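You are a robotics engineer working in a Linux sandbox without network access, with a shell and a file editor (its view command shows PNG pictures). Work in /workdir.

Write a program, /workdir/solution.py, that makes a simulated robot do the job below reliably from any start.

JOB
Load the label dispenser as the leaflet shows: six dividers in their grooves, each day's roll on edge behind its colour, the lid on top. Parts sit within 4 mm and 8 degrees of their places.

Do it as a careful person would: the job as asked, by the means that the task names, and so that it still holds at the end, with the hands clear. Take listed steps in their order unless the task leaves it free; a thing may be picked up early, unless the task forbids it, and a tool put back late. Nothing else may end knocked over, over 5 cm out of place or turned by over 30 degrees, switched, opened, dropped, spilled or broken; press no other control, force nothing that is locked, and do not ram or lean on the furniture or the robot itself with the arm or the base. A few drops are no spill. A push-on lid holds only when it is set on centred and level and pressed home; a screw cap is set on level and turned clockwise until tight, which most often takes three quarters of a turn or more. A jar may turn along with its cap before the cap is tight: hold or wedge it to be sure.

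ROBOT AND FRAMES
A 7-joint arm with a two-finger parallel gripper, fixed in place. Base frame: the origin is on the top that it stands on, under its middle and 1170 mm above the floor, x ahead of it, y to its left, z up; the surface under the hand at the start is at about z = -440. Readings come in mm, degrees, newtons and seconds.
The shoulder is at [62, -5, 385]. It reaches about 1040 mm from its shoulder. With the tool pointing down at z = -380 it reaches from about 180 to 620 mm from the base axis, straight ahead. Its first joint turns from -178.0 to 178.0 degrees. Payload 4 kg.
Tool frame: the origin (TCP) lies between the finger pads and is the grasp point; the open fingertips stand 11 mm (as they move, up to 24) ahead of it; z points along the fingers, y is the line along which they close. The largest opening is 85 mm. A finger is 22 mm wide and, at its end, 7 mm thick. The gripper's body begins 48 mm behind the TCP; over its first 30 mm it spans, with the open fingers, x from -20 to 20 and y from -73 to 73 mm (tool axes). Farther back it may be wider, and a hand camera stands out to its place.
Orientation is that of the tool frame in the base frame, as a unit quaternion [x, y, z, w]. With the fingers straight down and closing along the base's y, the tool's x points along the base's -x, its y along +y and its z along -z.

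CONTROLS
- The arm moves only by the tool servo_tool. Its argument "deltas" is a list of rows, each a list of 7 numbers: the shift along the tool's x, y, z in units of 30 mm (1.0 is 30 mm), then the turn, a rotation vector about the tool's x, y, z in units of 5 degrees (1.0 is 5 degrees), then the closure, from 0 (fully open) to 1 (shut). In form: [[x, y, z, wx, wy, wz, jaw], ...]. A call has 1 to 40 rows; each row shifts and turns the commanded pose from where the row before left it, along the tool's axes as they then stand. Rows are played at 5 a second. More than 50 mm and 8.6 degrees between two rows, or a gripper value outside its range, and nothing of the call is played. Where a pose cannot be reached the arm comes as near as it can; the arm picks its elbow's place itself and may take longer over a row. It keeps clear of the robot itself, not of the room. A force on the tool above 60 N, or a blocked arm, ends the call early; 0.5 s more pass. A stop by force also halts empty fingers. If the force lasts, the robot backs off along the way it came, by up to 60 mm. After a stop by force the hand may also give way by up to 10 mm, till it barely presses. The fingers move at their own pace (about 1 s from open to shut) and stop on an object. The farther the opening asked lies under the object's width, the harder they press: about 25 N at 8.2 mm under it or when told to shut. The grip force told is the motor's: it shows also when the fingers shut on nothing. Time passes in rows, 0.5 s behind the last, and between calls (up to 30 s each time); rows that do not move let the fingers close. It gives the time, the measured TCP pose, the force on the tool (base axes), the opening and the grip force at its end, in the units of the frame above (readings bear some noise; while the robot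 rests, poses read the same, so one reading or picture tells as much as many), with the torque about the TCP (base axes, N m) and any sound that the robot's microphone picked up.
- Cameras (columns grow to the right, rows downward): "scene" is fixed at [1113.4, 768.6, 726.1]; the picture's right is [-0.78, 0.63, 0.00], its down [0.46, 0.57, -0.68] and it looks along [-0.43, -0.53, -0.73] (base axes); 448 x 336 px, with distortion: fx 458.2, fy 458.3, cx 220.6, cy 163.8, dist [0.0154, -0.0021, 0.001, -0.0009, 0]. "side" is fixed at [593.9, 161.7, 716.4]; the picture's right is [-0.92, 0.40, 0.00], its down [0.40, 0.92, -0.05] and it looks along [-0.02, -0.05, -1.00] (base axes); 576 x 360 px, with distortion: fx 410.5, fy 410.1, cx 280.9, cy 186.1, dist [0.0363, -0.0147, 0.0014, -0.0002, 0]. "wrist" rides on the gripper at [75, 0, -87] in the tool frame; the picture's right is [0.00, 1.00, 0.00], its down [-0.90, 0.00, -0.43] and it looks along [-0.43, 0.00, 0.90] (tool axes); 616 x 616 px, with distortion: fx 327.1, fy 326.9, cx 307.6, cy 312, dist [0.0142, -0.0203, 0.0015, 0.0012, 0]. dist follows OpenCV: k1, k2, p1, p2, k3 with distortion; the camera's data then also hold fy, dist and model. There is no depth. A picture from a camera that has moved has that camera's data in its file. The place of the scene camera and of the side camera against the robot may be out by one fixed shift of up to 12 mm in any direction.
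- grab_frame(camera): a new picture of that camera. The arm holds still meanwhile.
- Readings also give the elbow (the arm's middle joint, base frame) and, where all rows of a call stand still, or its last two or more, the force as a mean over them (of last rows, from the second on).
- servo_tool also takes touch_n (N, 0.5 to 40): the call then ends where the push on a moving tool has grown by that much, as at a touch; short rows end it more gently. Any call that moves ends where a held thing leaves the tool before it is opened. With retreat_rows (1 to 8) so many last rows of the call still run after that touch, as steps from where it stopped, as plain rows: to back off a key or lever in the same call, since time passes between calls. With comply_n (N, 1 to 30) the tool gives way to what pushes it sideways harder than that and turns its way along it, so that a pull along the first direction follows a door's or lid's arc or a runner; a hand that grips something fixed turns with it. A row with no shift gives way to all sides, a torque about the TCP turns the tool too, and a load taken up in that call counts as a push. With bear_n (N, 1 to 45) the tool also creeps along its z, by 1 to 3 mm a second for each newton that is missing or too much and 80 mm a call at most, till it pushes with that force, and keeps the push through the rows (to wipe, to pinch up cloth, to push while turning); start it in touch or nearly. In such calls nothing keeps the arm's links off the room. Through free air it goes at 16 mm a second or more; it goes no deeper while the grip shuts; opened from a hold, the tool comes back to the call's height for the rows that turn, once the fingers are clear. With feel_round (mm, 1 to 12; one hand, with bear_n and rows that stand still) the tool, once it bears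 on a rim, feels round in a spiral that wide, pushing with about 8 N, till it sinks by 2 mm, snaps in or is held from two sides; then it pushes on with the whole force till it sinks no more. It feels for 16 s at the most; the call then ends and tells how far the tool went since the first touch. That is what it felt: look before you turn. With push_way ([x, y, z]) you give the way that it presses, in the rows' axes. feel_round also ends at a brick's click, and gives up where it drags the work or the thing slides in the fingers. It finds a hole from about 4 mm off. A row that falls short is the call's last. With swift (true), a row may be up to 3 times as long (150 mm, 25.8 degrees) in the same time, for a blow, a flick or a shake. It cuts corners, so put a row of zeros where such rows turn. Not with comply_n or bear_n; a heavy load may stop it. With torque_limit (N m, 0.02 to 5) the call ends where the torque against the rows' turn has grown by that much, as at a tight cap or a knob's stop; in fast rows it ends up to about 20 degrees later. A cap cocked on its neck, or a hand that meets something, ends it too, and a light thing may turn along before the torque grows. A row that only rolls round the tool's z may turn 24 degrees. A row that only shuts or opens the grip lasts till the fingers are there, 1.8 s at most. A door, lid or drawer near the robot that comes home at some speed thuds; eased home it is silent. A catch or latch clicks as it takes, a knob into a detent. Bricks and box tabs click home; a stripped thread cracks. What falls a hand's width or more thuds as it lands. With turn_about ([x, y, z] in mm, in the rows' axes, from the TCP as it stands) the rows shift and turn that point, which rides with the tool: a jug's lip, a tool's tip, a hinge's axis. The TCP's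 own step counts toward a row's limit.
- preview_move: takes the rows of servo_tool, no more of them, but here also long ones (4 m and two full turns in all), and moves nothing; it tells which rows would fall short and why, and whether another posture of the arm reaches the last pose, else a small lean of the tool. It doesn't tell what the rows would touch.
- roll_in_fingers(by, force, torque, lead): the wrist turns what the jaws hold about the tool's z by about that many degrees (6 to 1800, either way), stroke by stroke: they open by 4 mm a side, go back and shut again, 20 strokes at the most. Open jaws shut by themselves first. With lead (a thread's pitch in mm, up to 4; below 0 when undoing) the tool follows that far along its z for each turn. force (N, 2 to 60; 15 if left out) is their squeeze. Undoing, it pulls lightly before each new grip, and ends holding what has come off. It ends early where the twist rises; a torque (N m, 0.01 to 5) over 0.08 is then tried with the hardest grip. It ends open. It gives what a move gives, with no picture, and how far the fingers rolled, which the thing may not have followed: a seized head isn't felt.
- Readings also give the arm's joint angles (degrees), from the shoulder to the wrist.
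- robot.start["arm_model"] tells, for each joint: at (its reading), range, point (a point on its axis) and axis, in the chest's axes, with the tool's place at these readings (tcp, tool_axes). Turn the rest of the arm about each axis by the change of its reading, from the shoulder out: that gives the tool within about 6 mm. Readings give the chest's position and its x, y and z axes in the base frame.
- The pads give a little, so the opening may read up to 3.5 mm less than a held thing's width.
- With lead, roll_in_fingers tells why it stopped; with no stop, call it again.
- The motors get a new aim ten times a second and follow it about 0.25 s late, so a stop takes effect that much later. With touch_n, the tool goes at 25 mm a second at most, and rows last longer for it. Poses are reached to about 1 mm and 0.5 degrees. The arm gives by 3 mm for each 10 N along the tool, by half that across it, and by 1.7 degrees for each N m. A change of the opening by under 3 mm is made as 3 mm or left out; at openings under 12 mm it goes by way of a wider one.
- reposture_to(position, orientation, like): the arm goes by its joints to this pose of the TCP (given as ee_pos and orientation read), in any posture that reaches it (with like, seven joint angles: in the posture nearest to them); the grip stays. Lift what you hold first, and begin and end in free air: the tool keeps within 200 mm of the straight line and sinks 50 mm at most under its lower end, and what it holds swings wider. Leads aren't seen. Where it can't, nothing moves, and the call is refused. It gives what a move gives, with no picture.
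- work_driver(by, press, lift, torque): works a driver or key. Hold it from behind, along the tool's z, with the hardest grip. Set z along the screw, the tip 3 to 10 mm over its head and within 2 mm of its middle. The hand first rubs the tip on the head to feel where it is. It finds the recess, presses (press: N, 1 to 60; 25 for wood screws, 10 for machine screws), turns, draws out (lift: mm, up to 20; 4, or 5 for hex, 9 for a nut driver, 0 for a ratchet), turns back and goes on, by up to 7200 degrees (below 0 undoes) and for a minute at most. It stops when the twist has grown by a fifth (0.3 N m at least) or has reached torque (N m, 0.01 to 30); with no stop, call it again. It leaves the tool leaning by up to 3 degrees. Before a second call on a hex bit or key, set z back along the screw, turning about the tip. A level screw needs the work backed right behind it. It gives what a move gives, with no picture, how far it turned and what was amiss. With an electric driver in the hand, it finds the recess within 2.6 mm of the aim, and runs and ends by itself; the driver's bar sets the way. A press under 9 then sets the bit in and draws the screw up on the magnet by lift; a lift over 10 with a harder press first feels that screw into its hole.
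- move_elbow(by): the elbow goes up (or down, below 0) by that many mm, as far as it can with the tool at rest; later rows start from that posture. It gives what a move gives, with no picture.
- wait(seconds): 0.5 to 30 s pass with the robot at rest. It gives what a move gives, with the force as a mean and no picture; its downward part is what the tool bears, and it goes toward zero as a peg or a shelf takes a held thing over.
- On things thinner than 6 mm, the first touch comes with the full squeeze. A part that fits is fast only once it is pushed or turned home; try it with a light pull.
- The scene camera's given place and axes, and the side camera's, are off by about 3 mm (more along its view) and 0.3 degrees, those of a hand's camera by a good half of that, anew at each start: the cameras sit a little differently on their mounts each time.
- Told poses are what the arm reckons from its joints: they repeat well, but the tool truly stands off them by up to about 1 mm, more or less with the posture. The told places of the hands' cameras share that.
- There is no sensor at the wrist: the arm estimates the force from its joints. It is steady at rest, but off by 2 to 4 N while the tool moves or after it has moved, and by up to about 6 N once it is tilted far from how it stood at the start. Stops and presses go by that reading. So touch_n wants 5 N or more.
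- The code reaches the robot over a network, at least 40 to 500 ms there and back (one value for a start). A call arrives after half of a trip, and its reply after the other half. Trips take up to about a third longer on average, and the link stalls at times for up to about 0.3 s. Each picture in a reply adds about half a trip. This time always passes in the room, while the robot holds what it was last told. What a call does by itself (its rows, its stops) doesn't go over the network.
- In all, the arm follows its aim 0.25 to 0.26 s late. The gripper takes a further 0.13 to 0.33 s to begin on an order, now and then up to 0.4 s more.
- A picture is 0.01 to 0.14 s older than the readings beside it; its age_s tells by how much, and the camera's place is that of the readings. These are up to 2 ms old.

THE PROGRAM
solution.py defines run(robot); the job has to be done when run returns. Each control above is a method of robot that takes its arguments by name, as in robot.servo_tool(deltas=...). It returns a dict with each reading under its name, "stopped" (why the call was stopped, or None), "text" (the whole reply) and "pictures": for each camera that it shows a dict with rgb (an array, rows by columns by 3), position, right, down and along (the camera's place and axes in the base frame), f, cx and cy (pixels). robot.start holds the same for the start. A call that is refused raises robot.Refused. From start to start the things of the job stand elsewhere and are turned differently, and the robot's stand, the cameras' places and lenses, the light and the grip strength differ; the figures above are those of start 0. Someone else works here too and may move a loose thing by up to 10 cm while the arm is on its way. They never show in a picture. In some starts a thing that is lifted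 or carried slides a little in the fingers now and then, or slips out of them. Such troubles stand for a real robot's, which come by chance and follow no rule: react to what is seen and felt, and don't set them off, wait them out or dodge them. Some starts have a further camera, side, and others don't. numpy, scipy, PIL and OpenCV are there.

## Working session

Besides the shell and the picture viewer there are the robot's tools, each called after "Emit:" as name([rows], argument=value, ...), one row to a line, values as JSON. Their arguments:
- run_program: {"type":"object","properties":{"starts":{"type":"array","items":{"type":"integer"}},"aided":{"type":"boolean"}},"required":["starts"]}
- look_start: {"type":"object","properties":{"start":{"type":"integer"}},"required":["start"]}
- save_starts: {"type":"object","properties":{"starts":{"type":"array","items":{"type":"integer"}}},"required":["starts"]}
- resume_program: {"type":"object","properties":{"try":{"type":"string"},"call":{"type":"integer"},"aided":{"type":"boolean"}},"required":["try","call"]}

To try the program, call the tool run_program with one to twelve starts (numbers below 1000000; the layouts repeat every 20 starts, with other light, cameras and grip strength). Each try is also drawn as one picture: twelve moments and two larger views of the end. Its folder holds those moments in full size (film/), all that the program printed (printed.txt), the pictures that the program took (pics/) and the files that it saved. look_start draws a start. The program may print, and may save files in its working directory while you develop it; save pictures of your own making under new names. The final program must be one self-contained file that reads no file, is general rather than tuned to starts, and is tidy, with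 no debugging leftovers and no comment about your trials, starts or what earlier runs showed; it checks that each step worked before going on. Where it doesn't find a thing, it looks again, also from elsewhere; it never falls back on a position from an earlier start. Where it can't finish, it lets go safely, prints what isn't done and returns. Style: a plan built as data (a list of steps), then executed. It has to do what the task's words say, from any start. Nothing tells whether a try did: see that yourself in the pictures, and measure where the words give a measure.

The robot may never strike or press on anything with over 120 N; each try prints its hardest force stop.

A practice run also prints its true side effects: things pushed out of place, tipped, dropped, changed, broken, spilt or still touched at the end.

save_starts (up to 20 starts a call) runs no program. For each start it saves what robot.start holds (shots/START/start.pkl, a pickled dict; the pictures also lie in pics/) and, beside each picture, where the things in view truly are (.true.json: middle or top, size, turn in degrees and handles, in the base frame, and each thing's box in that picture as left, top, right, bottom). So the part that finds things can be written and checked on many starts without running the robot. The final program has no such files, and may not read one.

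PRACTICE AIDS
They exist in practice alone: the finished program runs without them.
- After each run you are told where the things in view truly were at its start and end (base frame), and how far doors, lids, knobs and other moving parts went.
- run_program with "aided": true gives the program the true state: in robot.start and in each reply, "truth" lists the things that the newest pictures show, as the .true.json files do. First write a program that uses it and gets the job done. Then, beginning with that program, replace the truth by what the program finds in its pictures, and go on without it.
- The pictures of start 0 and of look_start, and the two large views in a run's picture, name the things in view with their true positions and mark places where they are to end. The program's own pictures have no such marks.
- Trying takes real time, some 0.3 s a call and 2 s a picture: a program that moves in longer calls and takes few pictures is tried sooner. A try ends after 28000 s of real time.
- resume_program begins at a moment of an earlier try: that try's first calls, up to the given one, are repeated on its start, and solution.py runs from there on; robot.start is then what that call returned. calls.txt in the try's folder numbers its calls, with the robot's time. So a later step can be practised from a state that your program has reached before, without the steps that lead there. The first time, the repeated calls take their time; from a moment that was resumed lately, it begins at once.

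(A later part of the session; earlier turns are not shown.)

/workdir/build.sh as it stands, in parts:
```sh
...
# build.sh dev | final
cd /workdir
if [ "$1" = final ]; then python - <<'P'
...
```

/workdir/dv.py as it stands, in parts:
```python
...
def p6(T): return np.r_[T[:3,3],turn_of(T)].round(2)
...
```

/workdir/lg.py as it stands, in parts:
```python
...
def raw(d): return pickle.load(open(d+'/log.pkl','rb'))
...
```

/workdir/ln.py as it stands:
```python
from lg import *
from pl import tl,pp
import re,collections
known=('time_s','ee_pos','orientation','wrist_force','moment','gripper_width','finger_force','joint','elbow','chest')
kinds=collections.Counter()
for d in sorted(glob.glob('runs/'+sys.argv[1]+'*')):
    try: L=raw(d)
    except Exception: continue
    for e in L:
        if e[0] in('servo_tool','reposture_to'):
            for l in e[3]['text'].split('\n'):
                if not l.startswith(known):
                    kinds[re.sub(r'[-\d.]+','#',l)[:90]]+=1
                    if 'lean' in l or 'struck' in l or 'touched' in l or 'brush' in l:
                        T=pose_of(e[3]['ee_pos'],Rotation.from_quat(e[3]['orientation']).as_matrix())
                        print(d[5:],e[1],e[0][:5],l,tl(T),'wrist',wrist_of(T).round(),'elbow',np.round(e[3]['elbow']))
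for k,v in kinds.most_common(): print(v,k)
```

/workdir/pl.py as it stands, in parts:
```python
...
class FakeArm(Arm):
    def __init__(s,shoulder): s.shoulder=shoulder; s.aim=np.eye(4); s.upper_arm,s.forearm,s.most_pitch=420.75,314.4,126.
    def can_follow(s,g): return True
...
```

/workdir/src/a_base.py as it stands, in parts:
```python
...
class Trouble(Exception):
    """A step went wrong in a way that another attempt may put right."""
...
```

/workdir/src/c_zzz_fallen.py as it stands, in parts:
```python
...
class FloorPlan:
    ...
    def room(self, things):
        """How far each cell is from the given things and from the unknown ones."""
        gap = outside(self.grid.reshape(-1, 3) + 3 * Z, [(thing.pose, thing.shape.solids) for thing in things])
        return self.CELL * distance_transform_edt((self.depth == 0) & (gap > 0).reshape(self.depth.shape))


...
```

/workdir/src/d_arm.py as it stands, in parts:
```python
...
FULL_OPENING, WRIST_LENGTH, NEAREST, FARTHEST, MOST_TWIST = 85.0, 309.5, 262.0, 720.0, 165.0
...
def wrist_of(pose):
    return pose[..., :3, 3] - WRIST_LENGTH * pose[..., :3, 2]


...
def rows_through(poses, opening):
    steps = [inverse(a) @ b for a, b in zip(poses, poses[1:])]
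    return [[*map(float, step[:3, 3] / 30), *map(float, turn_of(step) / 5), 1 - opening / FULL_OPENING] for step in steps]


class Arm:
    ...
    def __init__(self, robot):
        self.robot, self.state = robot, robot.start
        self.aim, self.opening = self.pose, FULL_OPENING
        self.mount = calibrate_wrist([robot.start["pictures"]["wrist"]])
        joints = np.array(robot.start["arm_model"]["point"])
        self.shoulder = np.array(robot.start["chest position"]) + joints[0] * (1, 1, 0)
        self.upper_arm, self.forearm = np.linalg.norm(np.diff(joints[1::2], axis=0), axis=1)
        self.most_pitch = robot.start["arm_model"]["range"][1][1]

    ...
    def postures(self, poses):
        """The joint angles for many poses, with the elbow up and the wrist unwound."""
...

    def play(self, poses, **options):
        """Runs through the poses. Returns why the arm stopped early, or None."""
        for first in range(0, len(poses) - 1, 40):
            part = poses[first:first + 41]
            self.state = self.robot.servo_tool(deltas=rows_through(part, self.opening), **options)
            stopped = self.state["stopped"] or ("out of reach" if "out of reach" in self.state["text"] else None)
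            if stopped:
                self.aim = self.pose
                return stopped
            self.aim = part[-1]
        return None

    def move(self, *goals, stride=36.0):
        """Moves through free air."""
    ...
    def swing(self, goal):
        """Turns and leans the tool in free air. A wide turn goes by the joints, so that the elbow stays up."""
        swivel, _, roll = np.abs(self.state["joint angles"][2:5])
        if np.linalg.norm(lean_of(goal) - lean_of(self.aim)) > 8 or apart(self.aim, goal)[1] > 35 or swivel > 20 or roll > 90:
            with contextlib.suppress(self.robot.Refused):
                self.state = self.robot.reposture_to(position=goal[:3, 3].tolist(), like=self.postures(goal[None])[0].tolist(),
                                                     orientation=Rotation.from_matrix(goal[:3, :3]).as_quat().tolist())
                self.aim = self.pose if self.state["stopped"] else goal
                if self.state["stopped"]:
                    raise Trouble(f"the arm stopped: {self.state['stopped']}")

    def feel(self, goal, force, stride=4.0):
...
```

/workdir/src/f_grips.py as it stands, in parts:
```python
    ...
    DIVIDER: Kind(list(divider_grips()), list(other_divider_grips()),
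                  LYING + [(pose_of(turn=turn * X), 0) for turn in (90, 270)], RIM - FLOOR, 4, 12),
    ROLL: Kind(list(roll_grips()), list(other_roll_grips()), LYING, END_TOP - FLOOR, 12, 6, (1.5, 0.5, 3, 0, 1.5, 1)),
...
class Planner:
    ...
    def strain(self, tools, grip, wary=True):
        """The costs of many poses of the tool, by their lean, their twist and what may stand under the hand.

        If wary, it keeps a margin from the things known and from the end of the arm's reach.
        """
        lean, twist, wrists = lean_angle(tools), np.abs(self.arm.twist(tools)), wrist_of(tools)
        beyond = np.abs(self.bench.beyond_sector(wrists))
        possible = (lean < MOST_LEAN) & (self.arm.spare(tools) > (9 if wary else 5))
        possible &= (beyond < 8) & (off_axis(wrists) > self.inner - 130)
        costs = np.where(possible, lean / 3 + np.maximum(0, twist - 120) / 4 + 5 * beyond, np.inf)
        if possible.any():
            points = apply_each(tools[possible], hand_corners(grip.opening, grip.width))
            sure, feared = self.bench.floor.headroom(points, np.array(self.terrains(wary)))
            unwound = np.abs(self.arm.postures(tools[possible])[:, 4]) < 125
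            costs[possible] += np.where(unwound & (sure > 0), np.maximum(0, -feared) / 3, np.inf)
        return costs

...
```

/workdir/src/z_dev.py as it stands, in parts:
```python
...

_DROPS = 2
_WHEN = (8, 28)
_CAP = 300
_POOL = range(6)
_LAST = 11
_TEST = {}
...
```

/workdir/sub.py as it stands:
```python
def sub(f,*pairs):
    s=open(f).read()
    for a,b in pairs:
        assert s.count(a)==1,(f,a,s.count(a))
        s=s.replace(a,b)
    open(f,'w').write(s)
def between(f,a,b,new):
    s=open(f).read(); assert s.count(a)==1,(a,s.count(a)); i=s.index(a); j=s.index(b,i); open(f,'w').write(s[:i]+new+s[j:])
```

```bash
cd /workdir; cat > /tmp/e.py <<'EOF'
import sys; sys.path.insert(0,'/workdir')
from sub import *
sub('src/d_arm.py',
('''        self.aim, self.opening = self.pose, FULL_OPENING
''','''        self.aim, self.opening, self.bumps = self.pose, FULL_OPENING, []
'''),
('''    def play(self, poses, **options):
''','''    def heed(self, reply, goal):
        """Takes in the reply to a move. Returns what went amiss, or None. Notes where the arm has met the room."""
        bumped = "leant on" in reply["text"] and "leant on" not in self.state["text"]
        self.state, amiss = reply, reply["stopped"] or ("out of reach" if "out of reach" in reply["text"] else None)
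        if bumped:
            self.bumps.append(wrist_of(self.pose))
            amiss = "it leant on something"
        self.aim = self.pose if amiss else goal
        return amiss

    def play(self, poses, **options):
'''),
('''            self.state = self.robot.servo_tool(deltas=rows_through(part, self.opening), **options)
            stopped = self.state["stopped"] or ("out of reach" if "out of reach" in self.state["text"] else None)
            if stopped:
                self.aim = self.pose
                return stopped
            self.aim = part[-1]
''','''            stopped = self.heed(self.robot.servo_tool(deltas=rows_through(part, self.opening), **options), part[-1])
            if stopped:
                return stopped
'''),
('''                self.state = self.robot.reposture_to(position=goal[:3, 3].tolist(), like=self.postures(goal[None])[0].tolist(),
                                                     orientation=Rotation.from_matrix(goal[:3, :3]).as_quat().tolist())
                self.aim = self.pose if self.state["stopped"] else goal
                if self.state["stopped"]:
                    raise Trouble(f"the arm stopped: {self.state['stopped']}")
''','''                reply = self.robot.reposture_to(position=goal[:3, 3].tolist(), like=self.postures(goal[None])[0].tolist(),
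                                                orientation=Rotation.from_matrix(goal[:3, :3]).as_quat().tolist())
                if stopped := self.heed(reply, goal):
                    raise Trouble(f"the arm stopped: {stopped}")
'''))
sub('src/f_grips.py',
('for turn in (90, 270)]','for turn in (90, 180, 270)]'),
('''        costs = np.where(possible,''','''        for bump in self.arm.bumps:
            possible &= np.linalg.norm(wrists - bump, axis=1) > 70
        costs = np.where(possible,'''))
sub('pl.py',('s.shoulder=shoulder;','s.shoulder=shoulder; s.bumps=[];'))
EOF
python /tmp/e.py; OMP_NUM_THREADS=1 python pl.py 026/0:73,104,135,191,219
```

```text
026/0 73 [476, 125, -424] n[0.0, 0.0, 1.0] up0.0 => c294 w75 L14/15 [470, 367, -373] n[0.0, 0.0, 1.0] up0.0 | c182 w75 L45/45 [461, 302, -344] n[-0.9, -0.4, 0.0] up1.0 | LOAD 52s
026/0 104 [472, 368, -372] n[0.0, -0.0, 1.0] up-0.0 => c172 w75 L45/45 [461, 301, -344] n[-0.9, -0.4, 0.0] up1.0 | LOAD 29s
026/0 135 [517, 384, -411] n[1.0, -0.0, 0.2] up-1.0 => c263 w3 L12/0 [552, 249, -412] n[1.0, -0.3, 0.0] up-1.0 | c189 w3 L45/45 [552, 159, -404] n[-1.0, 0.3, 0.0] up0.0 | c100 w3 L0/0 [552, 159, -404] n[-1.0, 0.3, 0.0] up-0.0 | c35 w3 L45/45 [552, 249, -412] n[-1.0, 0.3, 0.0] up1.0 | LOAD 109s
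026/0 191 [512, 385, -413] n[0.9, -0.0, 0.4] up-0.9 => c333 w3 L26/0 [606, 213, -412] n[0.3, 1.0, 0.0] up-1.0 | c214 w3 L45/45 [552, 285, -404] n[1.0, -0.3, 0.0] up-0.0 | c119 w3 L0/0 [552, 285, -404] n[-1.0, 0.3, 0.0] up-0.0 | c50 w3 L45/45 [570, 321, -412] n[-0.9, 0.5, 0.0] up1.0 | LOAD 103s
026/0 219 [513, 386, -413] n[0.9, -0.0, 0.4] up-0.9 => c285 w3 L23/0 [552, 213, -412] n[1.0, -0.3, 0.0] up-1.0 | c190 w3 L45/45 [552, 177, -405] n[-1.0, 0.3, 0.0] up0.0 | c100 w3 L0/0 [552, 177, -405] n[-1.0, 0.3, 0.0] up-0.0 | c35 w3 L45/45 [552, 213, -412] n[-1.0, 0.3, 0.0] up1.0 | LOAD 109s
```

```bash
cd /workdir; cat build.sh; ./build.sh final; python -m pyflakes solution.py 2>&1 | head; awk 'length>125' solution.py | wc -l; awk 'length>120' solution.py | wc -l; python - <<'EOF'
import ast,collections,re
s=open('solution.py').read(); t=ast.parse(s)
words=collections.Counter(re.findall(r'\w+',s))
for n in ast.walk(t):
    if isinstance(n,(ast.FunctionDef,ast.ClassDef)) and words[n.name]<2: print('unused def',n.name)
    if isinstance(n,ast.FunctionDef):
        st=[x.id for x in ast.walk(n) if isinstance(x,ast.Name) and isinstance(x.ctx,ast.Store)]+[a.arg for a in n.args.args]
        ld={x.id for x in ast.walk(n) if isinstance(x,ast.Name) and isinstance(x.ctx,ast.Load)}
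        u=set(st)-ld-{'_','self'}
        if u: print(n.name,u)
for n in t.body:
    if isinstance(n,ast.Assign):
        for x in ast.walk(n):
            if isinstance(x,ast.Name) and isinstance(x.ctx,ast.Store) and words[x.id]<2: print('unused',x.id)
    if isinstance(n,(ast.Import,ast.ImportFrom)):
        for a in n.names:
            if words[a.asname or a.name]<2: print('import',a.name)
names=[n.name for n in t.body if isinstance(n,(ast.FunctionDef,ast.ClassDef))]
print([k for k,v in collections.Counter(names).items() if v>1])
EOF
sed -i 's/^_DROPS = 2/_DROPS = 0/; s/^_LAST = 11/_LAST = None/; s/^_CAP = 300/_CAP = 500/' src/z_dev.py; ./build.sh dev
```

```text
#!/bin/bash
# build.sh dev | final
cd /workdir
if [ "$1" = final ]; then python - <<'P'
import glob,re
t="\n\n".join(open(f).read().strip("\n")+"\n" for f in sorted(glob.glob('src/[a-y]_*.py')))
t="".join(l for l in t.splitlines(True) if not re.match(r'\s*note\(',l))
open('solution.py','w').write(t)
P
else python - <<'P'
import glob
open('solution.py','w').write("\n\n".join(open(f).read().strip("\n")+"\n" for f in sorted(glob.glob('src/[a-z]_*.py'))))
P
fi
python -c "import solution" && wc -l solution.py
2005 solution.py
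python3.13: No module named pyflakes
17
38
search {'place'}
unused def __post_init__
transfer {'cost'}
[]
2129 solution.py
```

Emit:
run_program(starts=[102,109,112,115,116,117])

```text
start 102: the program ran to its end; ended at 744 s after 362 calls; force stops 0; side effects: none; picture: runs/027_start102/film.png
truly, at the start (base frame, mm): label dispenser middle [623.0, 63.0, -405.0], turned 92.0 degrees; divider middle [588.0, 259.0, -404.0], turned 126.0 degrees; divider middle [569.0, 286.0, -404.0], turned 126.0 degrees; divider middle [550.0, 313.0, -404.0], turned 126.0 degrees; divider middle [530.0, 340.0, -404.0], turned 126.0 degrees; divider middle [511.0, 366.0, -404.0], turned 126.0 degrees; divider middle [492.0, 393.0, -404.0], turned 126.0 degrees; monday label roll middle [524.0, -107.0, -406.0], turned 2.0 degrees; tuesday label roll middle [527.0, -219.0, -406.0], turned 2.0 degrees; wednesday label roll middle [437.0, -137.0, -406.0], turned 2.0 degrees; thursday label roll middle [614.0, -188.0, -406.0], turned 2.0 degrees; friday label roll middle [526.0, -163.0, -406.0], turned 2.0 degrees; saturday label roll middle [438.0, -193.0, -406.0], turned 2.0 degrees; sunday label roll middle [613.0, -132.0, -406.0], turned 2.0 degrees; dispenser lid middle [478.0, 78.0, -422.0], turned 94.0 degrees
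truly, at the end (base frame, mm): label dispenser middle [623.0, 63.0, -405.0], turned 92.0 degrees; divider middle [625.0, -17.0, -405.0], turned 93.0 degrees; divider middle [624.0, 15.0, -405.0], turned 92.0 degrees; divider middle [623.0, 47.0, -405.0], turned 92.0 degrees; divider middle [622.0, 79.0, -405.0], turned 92.0 degrees; divider middle [621.0, 111.0, -405.0], turned 92.0 degrees; divider middle [620.0, 143.0, -405.0], turned 92.0 degrees; monday label roll middle [627.0, -34.0, -407.0], turned 3.0 degrees; tuesday label roll middle [625.0, -2.0, -408.0], turned 2.0 degrees; wednesday label roll middle [624.0, 31.0, -408.0], turned 2.0 degrees; thursday label roll middle [622.0, 63.0, -407.0], turned 2.0 degrees; friday label roll middle [621.0, 94.0, -408.0], turned 2.0 degrees; saturday label roll middle [620.0, 126.0, -408.0], turned 2.0 degrees; sunday label roll middle [618.0, 157.0, -407.0], turned 2.0 degrees; dispenser lid middle [623.0, 64.0, -362.0], turned 92.0 degrees; divider holder middle [539.0, 328.0, -431.0], turned 126.0 degrees
The dispenser is loaded and its lid is on.

start 109: the program ran to its end; ended at 851 s after 396 calls; force stops 0; side effects: none; picture: runs/027_start109/film.png
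truly, at the start (base frame, mm): label dispenser middle [593.0, 62.0, -405.0], turned 79.0 degrees; divider middle [552.0, 252.0, -404.0], turned 116.0 degrees; divider middle [537.0, 281.0, -404.0], turned 116.0 degrees; divider middle [523.0, 311.0, -404.0], turned 116.0 degrees; divider middle [508.0, 340.0, -404.0], turned 116.0 degrees; divider middle [494.0, 370.0, -404.0], turned 116.0 degrees; divider middle [479.0, 400.0, -404.0], turned 116.0 degrees; monday label roll middle [542.0, -127.0, -406.0], turned 3.0 degrees; tuesday label roll middle [548.0, -238.0, -406.0], turned 3.0 degrees; wednesday label roll middle [456.0, -160.0, -406.0], turned 3.0 degrees; thursday label roll middle [635.0, -205.0, -406.0], turned 3.0 degrees; friday label roll middle [545.0, -183.0, -406.0], turned 3.0 degrees; saturday label roll middle [459.0, -216.0, -406.0], turned 3.0 degrees; sunday label roll middle [631.0, -149.0, -406.0], turned 3.0 degrees; dispenser lid middle [461.0, 60.0, -422.0], turned 90.0 degrees
truly, at the end (base frame, mm): label dispenser middle [593.0, 62.0, -405.0], turned 79.0 degrees; divider middle [578.0, -17.0, -405.0], turned 79.0 degrees; divider middle [584.0, 15.0, -405.0], turned 79.0 degrees; divider middle [590.0, 46.0, -405.0], turned 79.0 degrees; divider middle [596.0, 78.0, -405.0], turned 80.0 degrees; divider middle [602.0, 109.0, -405.0], turned 79.0 degrees; divider middle [607.0, 141.0, -405.0], turned 79.0 degrees; monday label roll middle [575.0, -32.0, -408.0], turned -11.0 degrees; tuesday label roll middle [581.0, -1.0, -407.0], turned -11.0 degrees; wednesday label roll middle [587.0, 31.0, -408.0], turned -11.0 degrees; thursday label roll middle [593.0, 62.0, -408.0], turned -11.0 degrees; friday label roll middle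 [598.0, 93.0, -408.0], turned -11.0 degrees; saturday label roll middle [604.0, 125.0, -407.0], turned -11.0 degrees; sunday label roll middle [611.0, 158.0, -408.0], turned -11.0 degrees; dispenser lid middle [593.0, 63.0, -362.0], turned 79.0 degrees; divider holder middle [516.0, 324.0, -431.0], turned 116.0 degrees
The dispenser is loaded and its lid is on.

start 112: the program ran to its end; ended at 793 s after 390 calls; force stops 0; side effects: none; picture: runs/027_start112/film.png
truly, at the start (base frame, mm): label dispenser middle [259.0, -193.0, 35.0], turned -89.0 degrees; divider middle [188.0, -388.0, 36.0], turned -90.0 degrees; divider middle [188.0, -421.0, 36.0], turned -90.0 degrees; divider middle [188.0, -454.0, 36.0], turned -90.0 degrees; divider middle [188.0, -487.0, 36.0], turned -90.0 degrees; divider middle [188.0, -520.0, 36.0], turned -90.0 degrees; divider middle [188.0, -553.0, 36.0], turned -90.0 degrees; monday label roll middle [265.0, -7.0, 34.0], turned 178.0 degrees; tuesday label roll middle [269.0, 105.0, 34.0], turned 178.0 degrees; wednesday label roll middle [354.0, 18.0, 34.0], turned 178.0 degrees; thursday label roll middle [180.0, 80.0, 34.0], turned 178.0 degrees; friday label roll middle [267.0, 49.0, 34.0], turned 178.0 degrees; saturday label roll middle [356.0, 74.0, 34.0], turned 178.0 degrees; sunday label roll middle [178.0, 24.0, 34.0], turned 178.0 degrees; dispenser lid middle [372.0, -270.0, 18.0], turned -90.0 degrees; leaflet middle [557.0, -194.0, 133.0], turned -87.0 degrees
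truly, at the end (base frame, mm): label dispenser middle [262.0, -193.0, 35.0], turned -88.0 degrees; divider middle [260.0, -113.0, 35.0], turned -88.0 degrees; divider middle [261.0, -144.0, 35.0], turned -88.0 degrees; divider middle [262.0, -176.0, 35.0], turned -88.0 degrees; divider middle [263.0, -209.0, 35.0], turned -88.0 degrees; divider middle [264.0, -241.0, 35.0], turned -88.0 degrees; divider middle [265.0, -272.0, 35.0], turned -88.0 degrees; monday label roll middle [259.0, -98.0, 33.0], turned 2.0 degrees; tuesday label roll middle [260.0, -129.0, 32.0], turned 2.0 degrees; wednesday label roll middle [261.0, -160.0, 33.0], turned -178.0 degrees; thursday label roll middle [262.0, -193.0, 33.0], turned 2.0 degrees; friday label roll middle [264.0, -225.0, 33.0], turned -178.0 degrees; saturday label roll middle [264.0, -257.0, 33.0], turned 1.0 degrees; sunday label roll middle [265.0, -290.0, 33.0], turned 1.0 degrees; dispenser lid middle [263.0, -193.0, 78.0], turned -88.0 degrees; leaflet middle [557.0, -194.0, 133.0], turned -87.0 degrees
The dispenser is loaded and its lid is on.

start 115: the program ran to its end; ended at 712 s after 385 calls; force stops 0; side effects: none; picture: runs/027_start115/film.png
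truly, at the start (base frame, mm): label dispenser middle [589.0, 45.0, -405.0], turned 98.0 degrees; divider middle [491.0, 244.0, -404.0], turned 94.0 degrees; divider middle [489.0, 277.0, -404.0], turned 94.0 degrees; divider middle [487.0, 310.0, -404.0], turned 94.0 degrees; divider middle [485.0, 343.0, -404.0], turned 94.0 degrees; divider middle [483.0, 376.0, -404.0], turned 94.0 degrees; divider middle [481.0, 409.0, -404.0], turned 94.0 degrees; monday label roll middle [589.0, -119.0, -406.0], turned -3.0 degrees; tuesday label roll middle [583.0, -231.0, -406.0], turned -3.0 degrees; wednesday label roll middle [499.0, -142.0, -406.0], turned -3.0 degrees; thursday label roll middle [672.0, -207.0, -406.0], turned -3.0 degrees; friday label roll middle [586.0, -175.0, -406.0], turned -3.0 degrees; saturday label roll middle [496.0, -198.0, -406.0], turned -3.0 degrees; sunday label roll middle [675.0, -152.0, -406.0], turned -3.0 degrees; dispenser lid middle [459.0, 46.0, -422.0], turned 87.0 degrees
truly, at the end (base frame, mm): label dispenser middle [586.0, 47.0, -405.0], turned 99.0 degrees; divider middle [598.0, -32.0, -405.0], turned 99.0 degrees; divider middle [593.0, 0.0, -405.0], turned 99.0 degrees; divider middle [588.0, 31.0, -405.0], turned 99.0 degrees; divider middle [583.0, 63.0, -405.0], turned 99.0 degrees; divider middle [578.0, 95.0, -405.0], turned 99.0 degrees; divider middle [574.0, 126.0, -405.0], turned 99.0 degrees; monday label roll middle [601.0, -48.0, -407.0], turned 9.0 degrees; tuesday label roll middle [596.0, -17.0, -407.0], turned 8.0 degrees; wednesday label roll middle [591.0, 14.0, -408.0], turned 9.0 degrees; thursday label roll middle [586.0, 47.0, -408.0], turned -171.0 degrees; friday label roll middle [581.0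, 77.0, -407.0], turned 9.0 degrees; saturday label roll middle [576.0, 109.0, -408.0], turned 9.0 degrees; sunday label roll middle [572.0, 140.0, -407.0], turned -172.0 degrees; dispenser lid middle [586.0, 48.0, -362.0], turned 99.0 degrees; leaflet middle [293.0, 27.0, -307.0], turned 90.0 degrees
The dispenser is loaded and its lid is on.

start 116: the program ran to its end; ended at 643 s after 356 calls; force stops 0; side effects: none; picture: runs/027_start116/film.png
truly, at the start (base frame, mm): label dispenser middle [604.0, 62.0, -405.0], turned 84.0 degrees; divider middle [566.0, 256.0, -404.0], turned 117.0 degrees; divider middle [551.0, 286.0, -404.0], turned 117.0 degrees; divider middle [536.0, 315.0, -404.0], turned 117.0 degrees; divider middle [521.0, 345.0, -404.0], turned 117.0 degrees; divider middle [507.0, 374.0, -404.0], turned 117.0 degrees; divider middle [492.0, 404.0, -404.0], turned 117.0 degrees; monday label roll middle [520.0, -106.0, -406.0], turned 1.0 degrees; tuesday label roll middle [521.0, -218.0, -406.0], turned 1.0 degrees; wednesday label roll middle [432.0, -135.0, -406.0], turned 1.0 degrees; thursday label roll middle [608.0, -190.0, -406.0], turned 1.0 degrees; friday label roll middle [520.0, -162.0, -406.0], turned 1.0 degrees; saturday label roll middle [433.0, -191.0, -406.0], turned 1.0 degrees; sunday label roll middle [608.0, -134.0, -406.0], turned 1.0 degrees; dispenser lid middle [463.0, 84.0, -422.0], turned 86.0 degrees
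truly, at the end (base frame, mm): label dispenser middle [604.0, 62.0, -405.0], turned 84.0 degrees; divider middle [595.0, -17.0, -405.0], turned 84.0 degrees; divider middle [598.0, 14.0, -405.0], turned 84.0 degrees; divider middle [602.0, 46.0, -405.0], turned 84.0 degrees; divider middle [606.0, 78.0, -405.0], turned 84.0 degrees; divider middle [610.0, 110.0, -405.0], turned 84.0 degrees; divider middle [612.0, 142.0, -405.0], turned 84.0 degrees; monday label roll middle [594.0, -34.0, -407.0], turned -6.0 degrees; tuesday label roll middle [597.0, -1.0, -407.0], turned -6.0 degrees; wednesday label roll middle [601.0, 30.0, -407.0], turned -6.0 degrees; thursday label roll middle [604.0, 62.0, -407.0], turned 174.0 degrees; friday label roll middle [607.0, 94.0, -407.0], turned -6.0 degrees; saturday label roll middle [611.0, 126.0, -407.0], turned -6.0 degrees; sunday label roll middle [615.0, 158.0, -407.0], turned 174.0 degrees; dispenser lid middle [604.0, 61.0, -362.0], turned 84.0 degrees; divider holder middle [528.0, 332.0, -431.0], turned 117.0 degrees
The dispenser is loaded and its lid is on.

start 117: the program ran to its end; ended at 824 s after 373 calls; force stops 0; side effects: none; picture: runs/027_start117/film.png
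truly, at the start (base frame, mm): label dispenser middle [567.0, 43.0, -405.0], turned 91.0 degrees; divider middle [501.0, 252.0, -404.0], turned 86.0 degrees; divider middle [503.0, 285.0, -404.0], turned 86.0 degrees; divider middle [506.0, 318.0, -404.0], turned 86.0 degrees; divider middle [508.0, 351.0, -404.0], turned 86.0 degrees; divider middle [510.0, 384.0, -404.0], turned 86.0 degrees; divider middle [512.0, 417.0, -404.0], turned 86.0 degrees; monday label roll middle [532.0, -129.0, -406.0], turned 9.0 degrees; tuesday label roll middle [549.0, -240.0, -406.0], turned 9.0 degrees; wednesday label roll middle [449.0, -171.0, -406.0], turned 9.0 degrees; thursday label roll middle [632.0, -199.0, -406.0], turned 9.0 degrees; friday label roll middle [540.0, -185.0, -406.0], turned 9.0 degrees; saturday label roll middle [458.0, -226.0, -406.0], turned 9.0 degrees; sunday label roll middle [623.0, -143.0, -406.0], turned 9.0 degrees; dispenser lid middle [461.0, 60.0, -422.0], turned 90.0 degrees
truly, at the end (base frame, mm): label dispenser middle [566.0, 43.0, -405.0], turned 91.0 degrees; divider middle [567.0, -37.0, -405.0], turned 91.0 degrees; divider middle [568.0, -5.0, -405.0], turned 91.0 degrees; divider middle [567.0, 27.0, -405.0], turned 92.0 degrees; divider middle [567.0, 59.0, -405.0], turned 91.0 degrees; divider middle [565.0, 91.0, -405.0], turned 91.0 degrees; divider middle [565.0, 123.0, -405.0], turned 91.0 degrees; monday label roll middle [568.0, -52.0, -407.0], turned 1.0 degrees; tuesday label roll middle [567.0, -19.0, -407.0], turned 1.0 degrees; wednesday label roll middle [567.0, 11.0, -407.0], turned 1.0 degrees; thursday label roll middle [566.0, 44.0, -407.0], turned 1.0 degrees; friday label roll middle [565.0, 75.0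, -407.0], turned 1.0 degrees; saturday label roll middle [565.0, 107.0, -407.0], turned 2.0 degrees; sunday label roll middle [564.0, 139.0, -408.0], turned -179.0 degrees; dispenser lid middle [566.0, 43.0, -362.0], turned 91.0 degrees; leaflet middle [292.0, 113.0, -307.0], turned 90.0 degrees
The dispenser is loaded and its lid is on.
```

```bash
cd /workdir; cat > mg.py <<'EOF'
from lg import *
for d in sorted(glob.glob('runs/'+sys.argv[1]+'*')):
    L=raw(d); N=[(e[1],e[2]) for e in L if e[0]=='note']
    hops=[]; c=0
    for n,a in N:
        if a[0]=='seat':
            c+=1
            if a[3]<(12 if 'roll' in a[1] else 4): hops.append(c); c=0
    print(d[5:],'hops',hops)
    print('  seat short',[round(a[3],1) for n,a in N if a[0]=='seat' and a[3]<12])
    print('  check',[f'{a[2][2]:.2f}/{np.linalg.norm(a[3][:3,3]):.1f}' for n,a in N if a[0]=='check'])
    print('  slid',[(n,a[1][:3],p6(a[2]).round(0).astype(int).tolist()) for n,a in N if a[0]=='held' and np.abs(p6(a[2])).max()>.1][:6])
    print('  min part %.2f'%min(a[2][2] for n,a in N if a[0]=='part'),'min track %.2f'%min(max(a[2][2],a[3][2]) for n,a in N if a[0]=='track'),'find',[f'{a[2][2]:.2f}' for n,a in N if a[0] in('guess','find')],'strip',[round(float(a[2]),2) for n,a in N if a[0]=='strip'],'week',[round(float(a[1]),2) for n,a in N if a[0]=='week'])
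EOF
python mg.py 027; python ln.py 027 | cut -c1-200
```

```text
027_start102 hops [2, 1, 1, 1, 2, 1, 1, 1, 1, 1, 1, 1, 1, 1]
  seat short [-0.4, 0.7, -1.1, 2.3, -0.4, -1.0, -0.2, -0.0, 0.4, -0.2, 0.3, 1.1, -0.4, -0.2]
  check ['0.63/1.1', '0.62/1.1', '0.61/1.2', '0.59/0.5', '0.68/1.4', '0.66/1.0', '0.75/5.8', '0.79/1.4', '0.75/1.7', '0.88/1.2', '0.83/1.7', '0.63/0.8', '0.50/2.4', '0.66/3.1', '0.67/0.7']
  slid [(112, 'div', [0, 0, -18, 0, 0, 0]), (115, 'div', [0, -1, -18, -2, 0, 0]), (185, 'Mon', [1, 0, -3, 0, 0, 0]), (188, 'Mon', [1, 0, -3, 0, 0, 0]), (208, 'Tue', [0, 0, -3, 0, 0, 0]), (211, 'Tue', [0, 0, -3, 0, 0, 0])]
  min part 0.62 min track 0.56 find ['0.66', '0.66', '0.70', '0.60', '0.70', '0.65'] strip [0.77] week [0.99]
027_start109 hops [1, 1, 1, 2, 4, 2, 1, 1, 1, 1, 1, 1, 3, 1]
  seat short [1.1, 0.4, 0.6, -0.3, -1.2, -0.4, 1.4, 1.4, -0.2, 0.9, 0.9, 0.5, 0.4, 0.6]
  check ['0.62/1.4', '0.60/1.4', '0.63/1.1', '0.60/1.0', '0.60/0.8', '0.66/1.1', '0.79/1.0', '0.77/1.7', '0.86/1.4', '0.76/2.0', '0.75/1.2', '0.87/1.8', '0.80/1.6', '0.64/1.5']
  slid []
  min part 0.61 min track 0.53 find ['0.66', '0.61', '0.68', '0.66', '0.64', '0.64'] strip [0.64] week [0.99]
027_start112 hops [1, 1, 1, 3, 1, 3, 1, 1, 1, 1, 1, 1, 1, 1]
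  seat short [0.3, -1.1, -0.3, 0.7, -0.4, -0.4, 1.6, -0.3, 0.4, 3.1, 0.4, 0.1, 5.5, 0.2]
  check ['0.77/0.2', '0.79/0.1', '0.83/0.4', '0.83/0.7', '0.85/0.7', '0.88/1.0', '0.95/0.6', '0.83/0.4', '0.87/0.7', '0.96/0.1', '0.90/0.8', '0.94/0.5', '0.91/1.0', '0.84/0.9']
  slid []
  min part 0.80 min track 0.72 find ['0.88', '0.81', '0.87', '0.76', '0.83', '0.75'] strip [0.08, 0.82] week [0.99]
027_start115 hops [1, 2, 1, 4, 2, 1, 1, 1, 1, 1, 1, 1, 1, 1]
  seat short [0.8, -0.3, -0.3, -0.4, -0.3, -0.3, 1.3, 1.2, 1.1, 1.4, 0.4, 0.1, 1.0, -0.5]
  check ['0.76/0.4', '0.73/0.9', '0.78/0.6', '0.74/0.9', '0.81/1.1', '0.83/0.8', '0.93/1.5', '0.90/1.7', '0.80/1.1', '0.94/1.8', '0.81/0.4', '0.87/1.4', '0.70/0.8', '0.88/1.2']
  slid [(234, 'Tue', [0, 0, -2, 0, 0, 0]), (237, 'Tue', [0, 0, -2, 0, 0, 0]), (281, 'Thu', [-1, -1, -2, 0, 0, 0]), (284, 'Thu', [-1, -1, -2, 0, 0, 0])]
  min part 0.79 min track 0.75 find ['0.88', '0.84', '0.88', '0.81', '0.86', '0.78'] strip [0.71] week [0.99]
027_start116 hops [1, 1, 1, 1, 1, 2, 1, 1, 1, 1, 1, 1, 1, 1]
  seat short [-1.2, 0.7, 2.4, 0.4, -0.9, 0.6, 0.4, 0.9, 0.0, -0.6, 0.5, 0.4, -0.1, -0.8]
  check ['0.80/0.9', '0.78/1.2', '0.83/1.0', '0.79/0.8', '0.79/0.9', '0.82/0.3', '0.88/1.2', '0.88/1.5', '0.94/0.5', '0.91/0.6', '0.89/0.8', '0.96/1.1', '0.97/0.6', '0.87/1.4']
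  slid [(82, 'div', [0, 0, 3, 0, 0, 0]), (85, 'div', [0, 0, 3, 0, 0, 0])]
  min part 0.83 min track 0.73 find ['0.89', '0.86', '0.91', '0.82', '0.82', '0.80'] strip [0.88] week [0.99]
027_start117 hops [1, 1, 2, 1, 1, 1, 1, 1, 1, 1, 1, 1, 1, 1]
  seat short [0.1, -0.6, 0.3, -0.9, -1.1, -0.8, 0.6, 1.2, 0.5, 2.0, 0.4, 0.7, 0.6, -0.5]
  check ['0.71/0.8', '0.67/0.5', '0.80/0.3', '0.78/0.6', '0.89/2.2', '0.85/0.7', '0.90/1.6', '0.93/2.3', '0.93/1.8', '0.92/5.3', '0.89/1.2', '0.98/1.3', '0.91/6.1', '0.85/1.4', '0.95/0.9', '0.85/0.7']
  slid []
  min part 0.83 min track 0.75 find ['0.90', '0.83', '0.83', '0.81', '0.86', '0.78'] strip [0.89] week [0.98]
204 mean force: [#, #, #]
81 stopped in row #: the force on the tool changed by as much as was asked; the commanded pos
```

View /workdir/runs/027_start115/film.png

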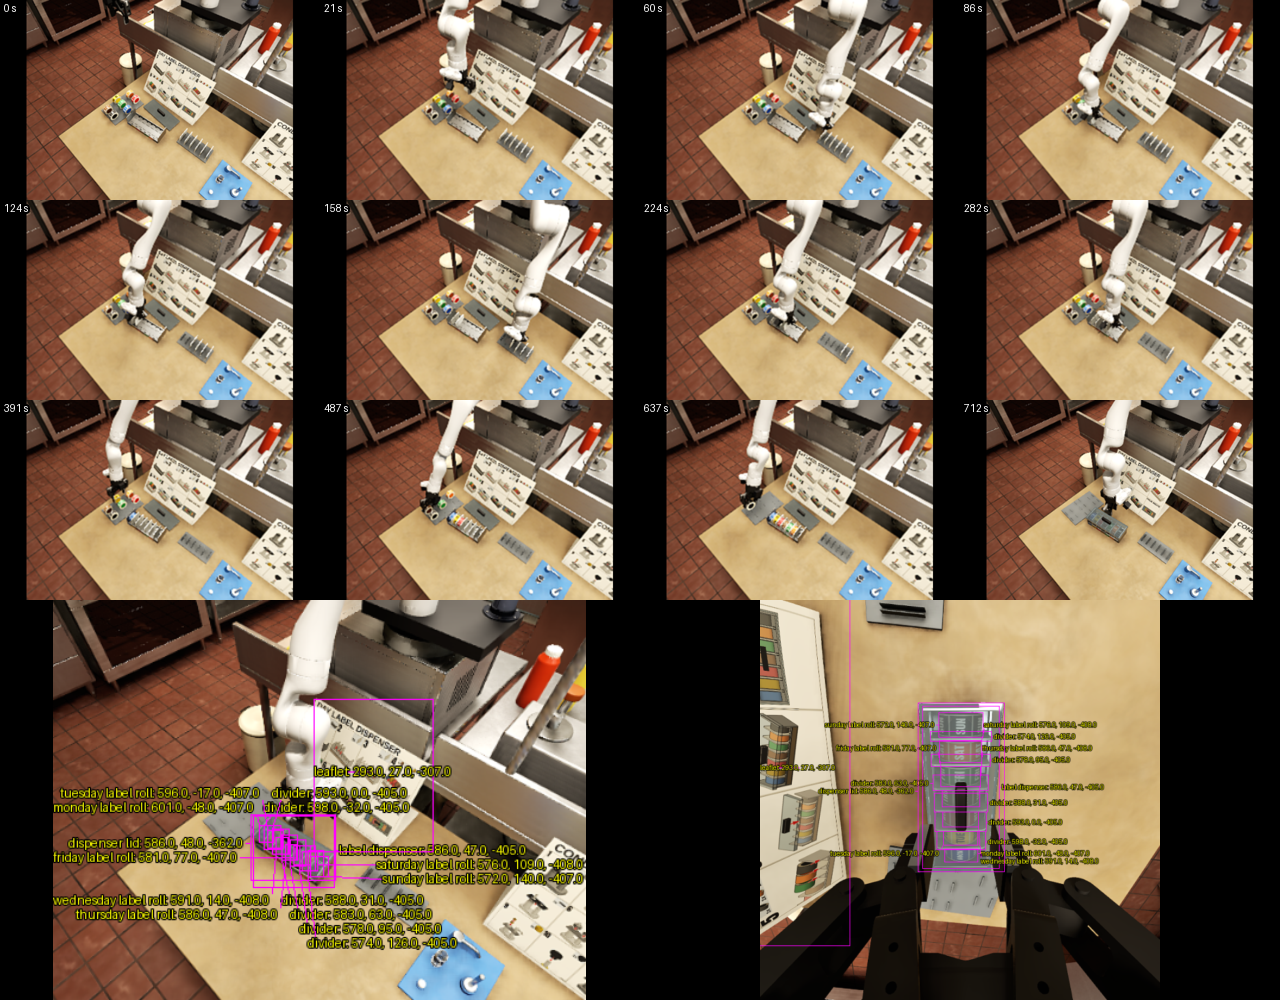

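```bash
cd /workdir; grep -H "" runs/*/printed.txt | grep -v "test drop\|File\|~~\|^\S* *$" | sed 's/runs\///; s/\/printed.txt//' | awk -F: '{k=$1": "$3$4; c[k]++} END{for(k in c) print k, c[k]}' | sort | grep -i "moved\|where\|looked\|slip\|left the\|seen\|sit" | cut -c1-150; ls runs | wc -l
```

```text
007_start1:  the dispenser had to be looked for. 4
007_start1:  the lid has been moved. 1
007_start8:  the Sunday roll does not sit in its place. 1
007_start8:  the dispenser had to be looked for. 5
008_start31:  the Monday roll does not sit in its place. 1
008_start31:  the Monday roll is not where it was. 2
010_start41:  the lid has been moved. 1
011_start0:  the lid has been moved. 1
011_start12:  the dispenser had to be looked for. 2
011_start7:  the dispenser has been moved. 1
015_start3:  the held thing left the tool; the commanded pose is now the measured one 945.7 57.5 1.4 [  5.1  -7.9 -34.6] 31.0 90 [-440.0, -437.0] 1
021_start4:  the divider is not where it was 1
021_start4:  the rack had to be looked for 1
021_start4:  the rack has been moved 6
021_start5:  the divider is not where it was 1
70
```

```bash
cd /workdir; cp -r src old/src7; grep -n '.\{121,\}' src/[a-y]_*.py | grep -v ' note('
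```

```text
src/b_shapes.py:118:    columns = [(apply(pose, shape.points), shape.tangents @ pose[:3, :3].T, shape.weights, shape.normals @ pose[:3, :3].T)
src/b_shapes.py:157:    rest = make_shape([edge for edge in edges if edge[0][2] <= tip - 32], [block(a, b - 8 * Z, 0) for a, b in boxes], 14)
src/c_view.py:194:    shape = make_shape([(apply(to_camera, np.multiply(a, (1, side, 1))), apply(to_camera, np.multiply(b, (1, side, 1))), w)
src/c_z_held.py:35:    return held @ turned(pose_of(aside[best] * Y - drop[best] * Z), turn[best] * X, pivot + aside[best] * Y - drop[best] * Z)
src/c_zz_find.py:34:        return sum((reference * other).sum() / np.sqrt((other ** 2).sum() * (reference ** 2).sum() + 1e3) for other in others)
src/c_zzz_fallen.py:51:        bodies = [(thing.pose, thing.shape.solids) for thing in things if np.abs(thing.position - centre).max() < half + 130]
src/c_zzz_fallen.py:57:            slopes = np.stack([view.project(points[seen] + axis)[0] - pixels for axis in (X, Y, Z)], -1).astype(np.float32)
src/c_zzz_fallen.py:120:    LID: Sketch(make_shape(rectangle(0, 0, 118.3, 45.7, LID_TOP) + rectangle(0, 0, 29.5, 6.2, HANDLE_TOP - 0.8), [], 14),
src/c_zzz_fallen.py:148:    core = [(normals, low + np.minimum(3, (high - low) / 4), high - np.minimum(3, (high - low) / 4)) for normals, low, high in shape.solids]
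src/c_zzz_fallen.py:201:    """(credit, pose) for where round a spot a part of this shape shows, apart from the things known; the likeliest first."""
src/c_zzz_fallen.py:212:            overlap = max(0, -2 - nearness(shape, pose, things, table)[1].min()) + min(pierced(shape, pose, things), 16) / 2
src/c_zzz_fallen.py:213:            doubt = 0.03 * overlap + 0.1 * (not rests(shape, pose, things, table, 3)) + floor.clutter[floor.cells(pose[:3, 3])]
src/d_arm.py:32:    return np.degrees(np.arccos(np.clip((side ** 2 + other_side ** 2 - opposite ** 2) / (2 * side * other_side), -1, 1)))
src/d_arm.py:37:    return [[*map(float, step[:3, 3] / 30), *map(float, turn_of(step) / 5), 1 - opening / FULL_OPENING] for step in steps]
src/d_arm.py:163:        if np.linalg.norm(lean_of(goal) - lean_of(self.aim)) > 8 or apart(self.aim, goal)[1] > 35 or swivel > 20 or roll > 90:
src/d_arm.py:165:                reply = self.robot.reposture_to(position=goal[:3, 3].tolist(), like=self.postures(goal[None])[0].tolist(),
src/e_bench.py:82:            return 150 * unseen + np.linalg.norm(lean_of(pose)) + abs(arm.twist(pose)) / 15 + 99 * (abs(arm.twist(pose)) > 135)
src/e_bench.py:220:        """By how many degrees points lie to the left of the sector that the job takes up. Within it the arm has room."""
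src/e_bench.py:228:        eyes = [spot + 400 * Z + 60 * level(outwards), *(spot + 290 * Z + 140 * level(outwards + turn) for turn in (90, 0, -90))]
src/e_bench.py:229:        return [self.look_at(patch, turned(pose_of(eye), -self.beyond_sector(eye) * Z, self.arm.shoulder)[:3, 3]) for eye in eyes]
src/e_bench.py:272:        return shifted(turned(pose, tilt, pose[:3, 3]), -gap * Z) if np.linalg.norm(tilt) < 4 and abs(gap) < 2.5 else pose
src/f_grips.py:61:            [(Y, Z, DIVIDER_WIDTH), (Z, Y, DIVIDER_HEIGHT)], (-1, 1), range(0, 360, 15), (-15, 0, 15), [(1.4, 12), (6, 4), (11, 0)]):
src/f_grips.py:116:    return sorted(itertools.islice((option for option in options if option[0] < np.inf), count), key=lambda option: option[0])
src/f_grips.py:196:        costs = [grip.cost for grip in grips] + 12 * np.maximum(0, 10 - spare).sum(1) + twist / 10 + np.maximum(0, twist - 120)
src/f_grips.py:222:        rows = [[thing.pose for thing in holder.contents if thing.shape is DIVIDER] for holder in (self.bench.rack, self.bench.dispenser)]
src/f_grips.py:228:            yaws = [yaw for yaw in range(0, 360, 30) if min((foot @ level(-yaw)).max(), (foot @ level(180 - yaw)).max()) > 20.5]
src/f_grips.py:233:        """Yields for a grip: stations, which of them suit it, at what costs, and whether it can also take the part there."""
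src/f_grips.py:256:        for grip, stations in itertools.product(self.kind.grips[::7], (stations for stations in groups if stations.upright)):
src/f_grips.py:258:                stations.onward = np.minimum(stations.onward, grip.cost / 3 + self.strain(stations.poses @ grip.take, grip))
src/f_grips.py:265:                                for stations, suited, costs, _ in ends for k in np.argsort(stations.onward[suited] + costs)[:40:10]))
src/f_grips.py:273:                take = self.arm.reachable(pose @ grip.take, fingertip(grip.width)) if grip.give > 1 else pose @ grip.take
src/f_grips.py:290:        poses = [shifted(self.part.pose, share * shift + 2 * Z) for share in np.linspace(0, 1, 2 + int(np.linalg.norm(shift) / 3))]
src/f_grips.py:301:            press = Grip(inverse(part.pose) @ tool, inverse(part.pose) @ tool, 0, 0, (point[2] - points[:, 2].min()) / 2)
src/f_grips.py:305:            onward = cheapest(((cost + self.exact_strain(pose @ press.take, press), press) for cost, press in cheapest(presses)), 3)
src/f_grips.py:307:                then = min([600 + np.linalg.norm(pose[:3, 3] - self.arm.shoulder)] + [way[0] for way in self.ways_from(pose)])
src/g_job.py:96:            fits = [fit(part.shape, view.tool @ taken @ pose_of(-drop * Z), [view], KINDS[part.shape].in_hand_spread) for drop in (0, 6)]
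src/g_job.py:109:        return CARRY_HEIGHT + max(pose[2, 3] - apply(pose @ self.held, self.part.shape.points)[:, 2].min() for pose in poses)
src/g_job.py:261:        """After trouble: notes a part that has slipped, puts back one that cannot be loaded as it is held, and rises."""
```

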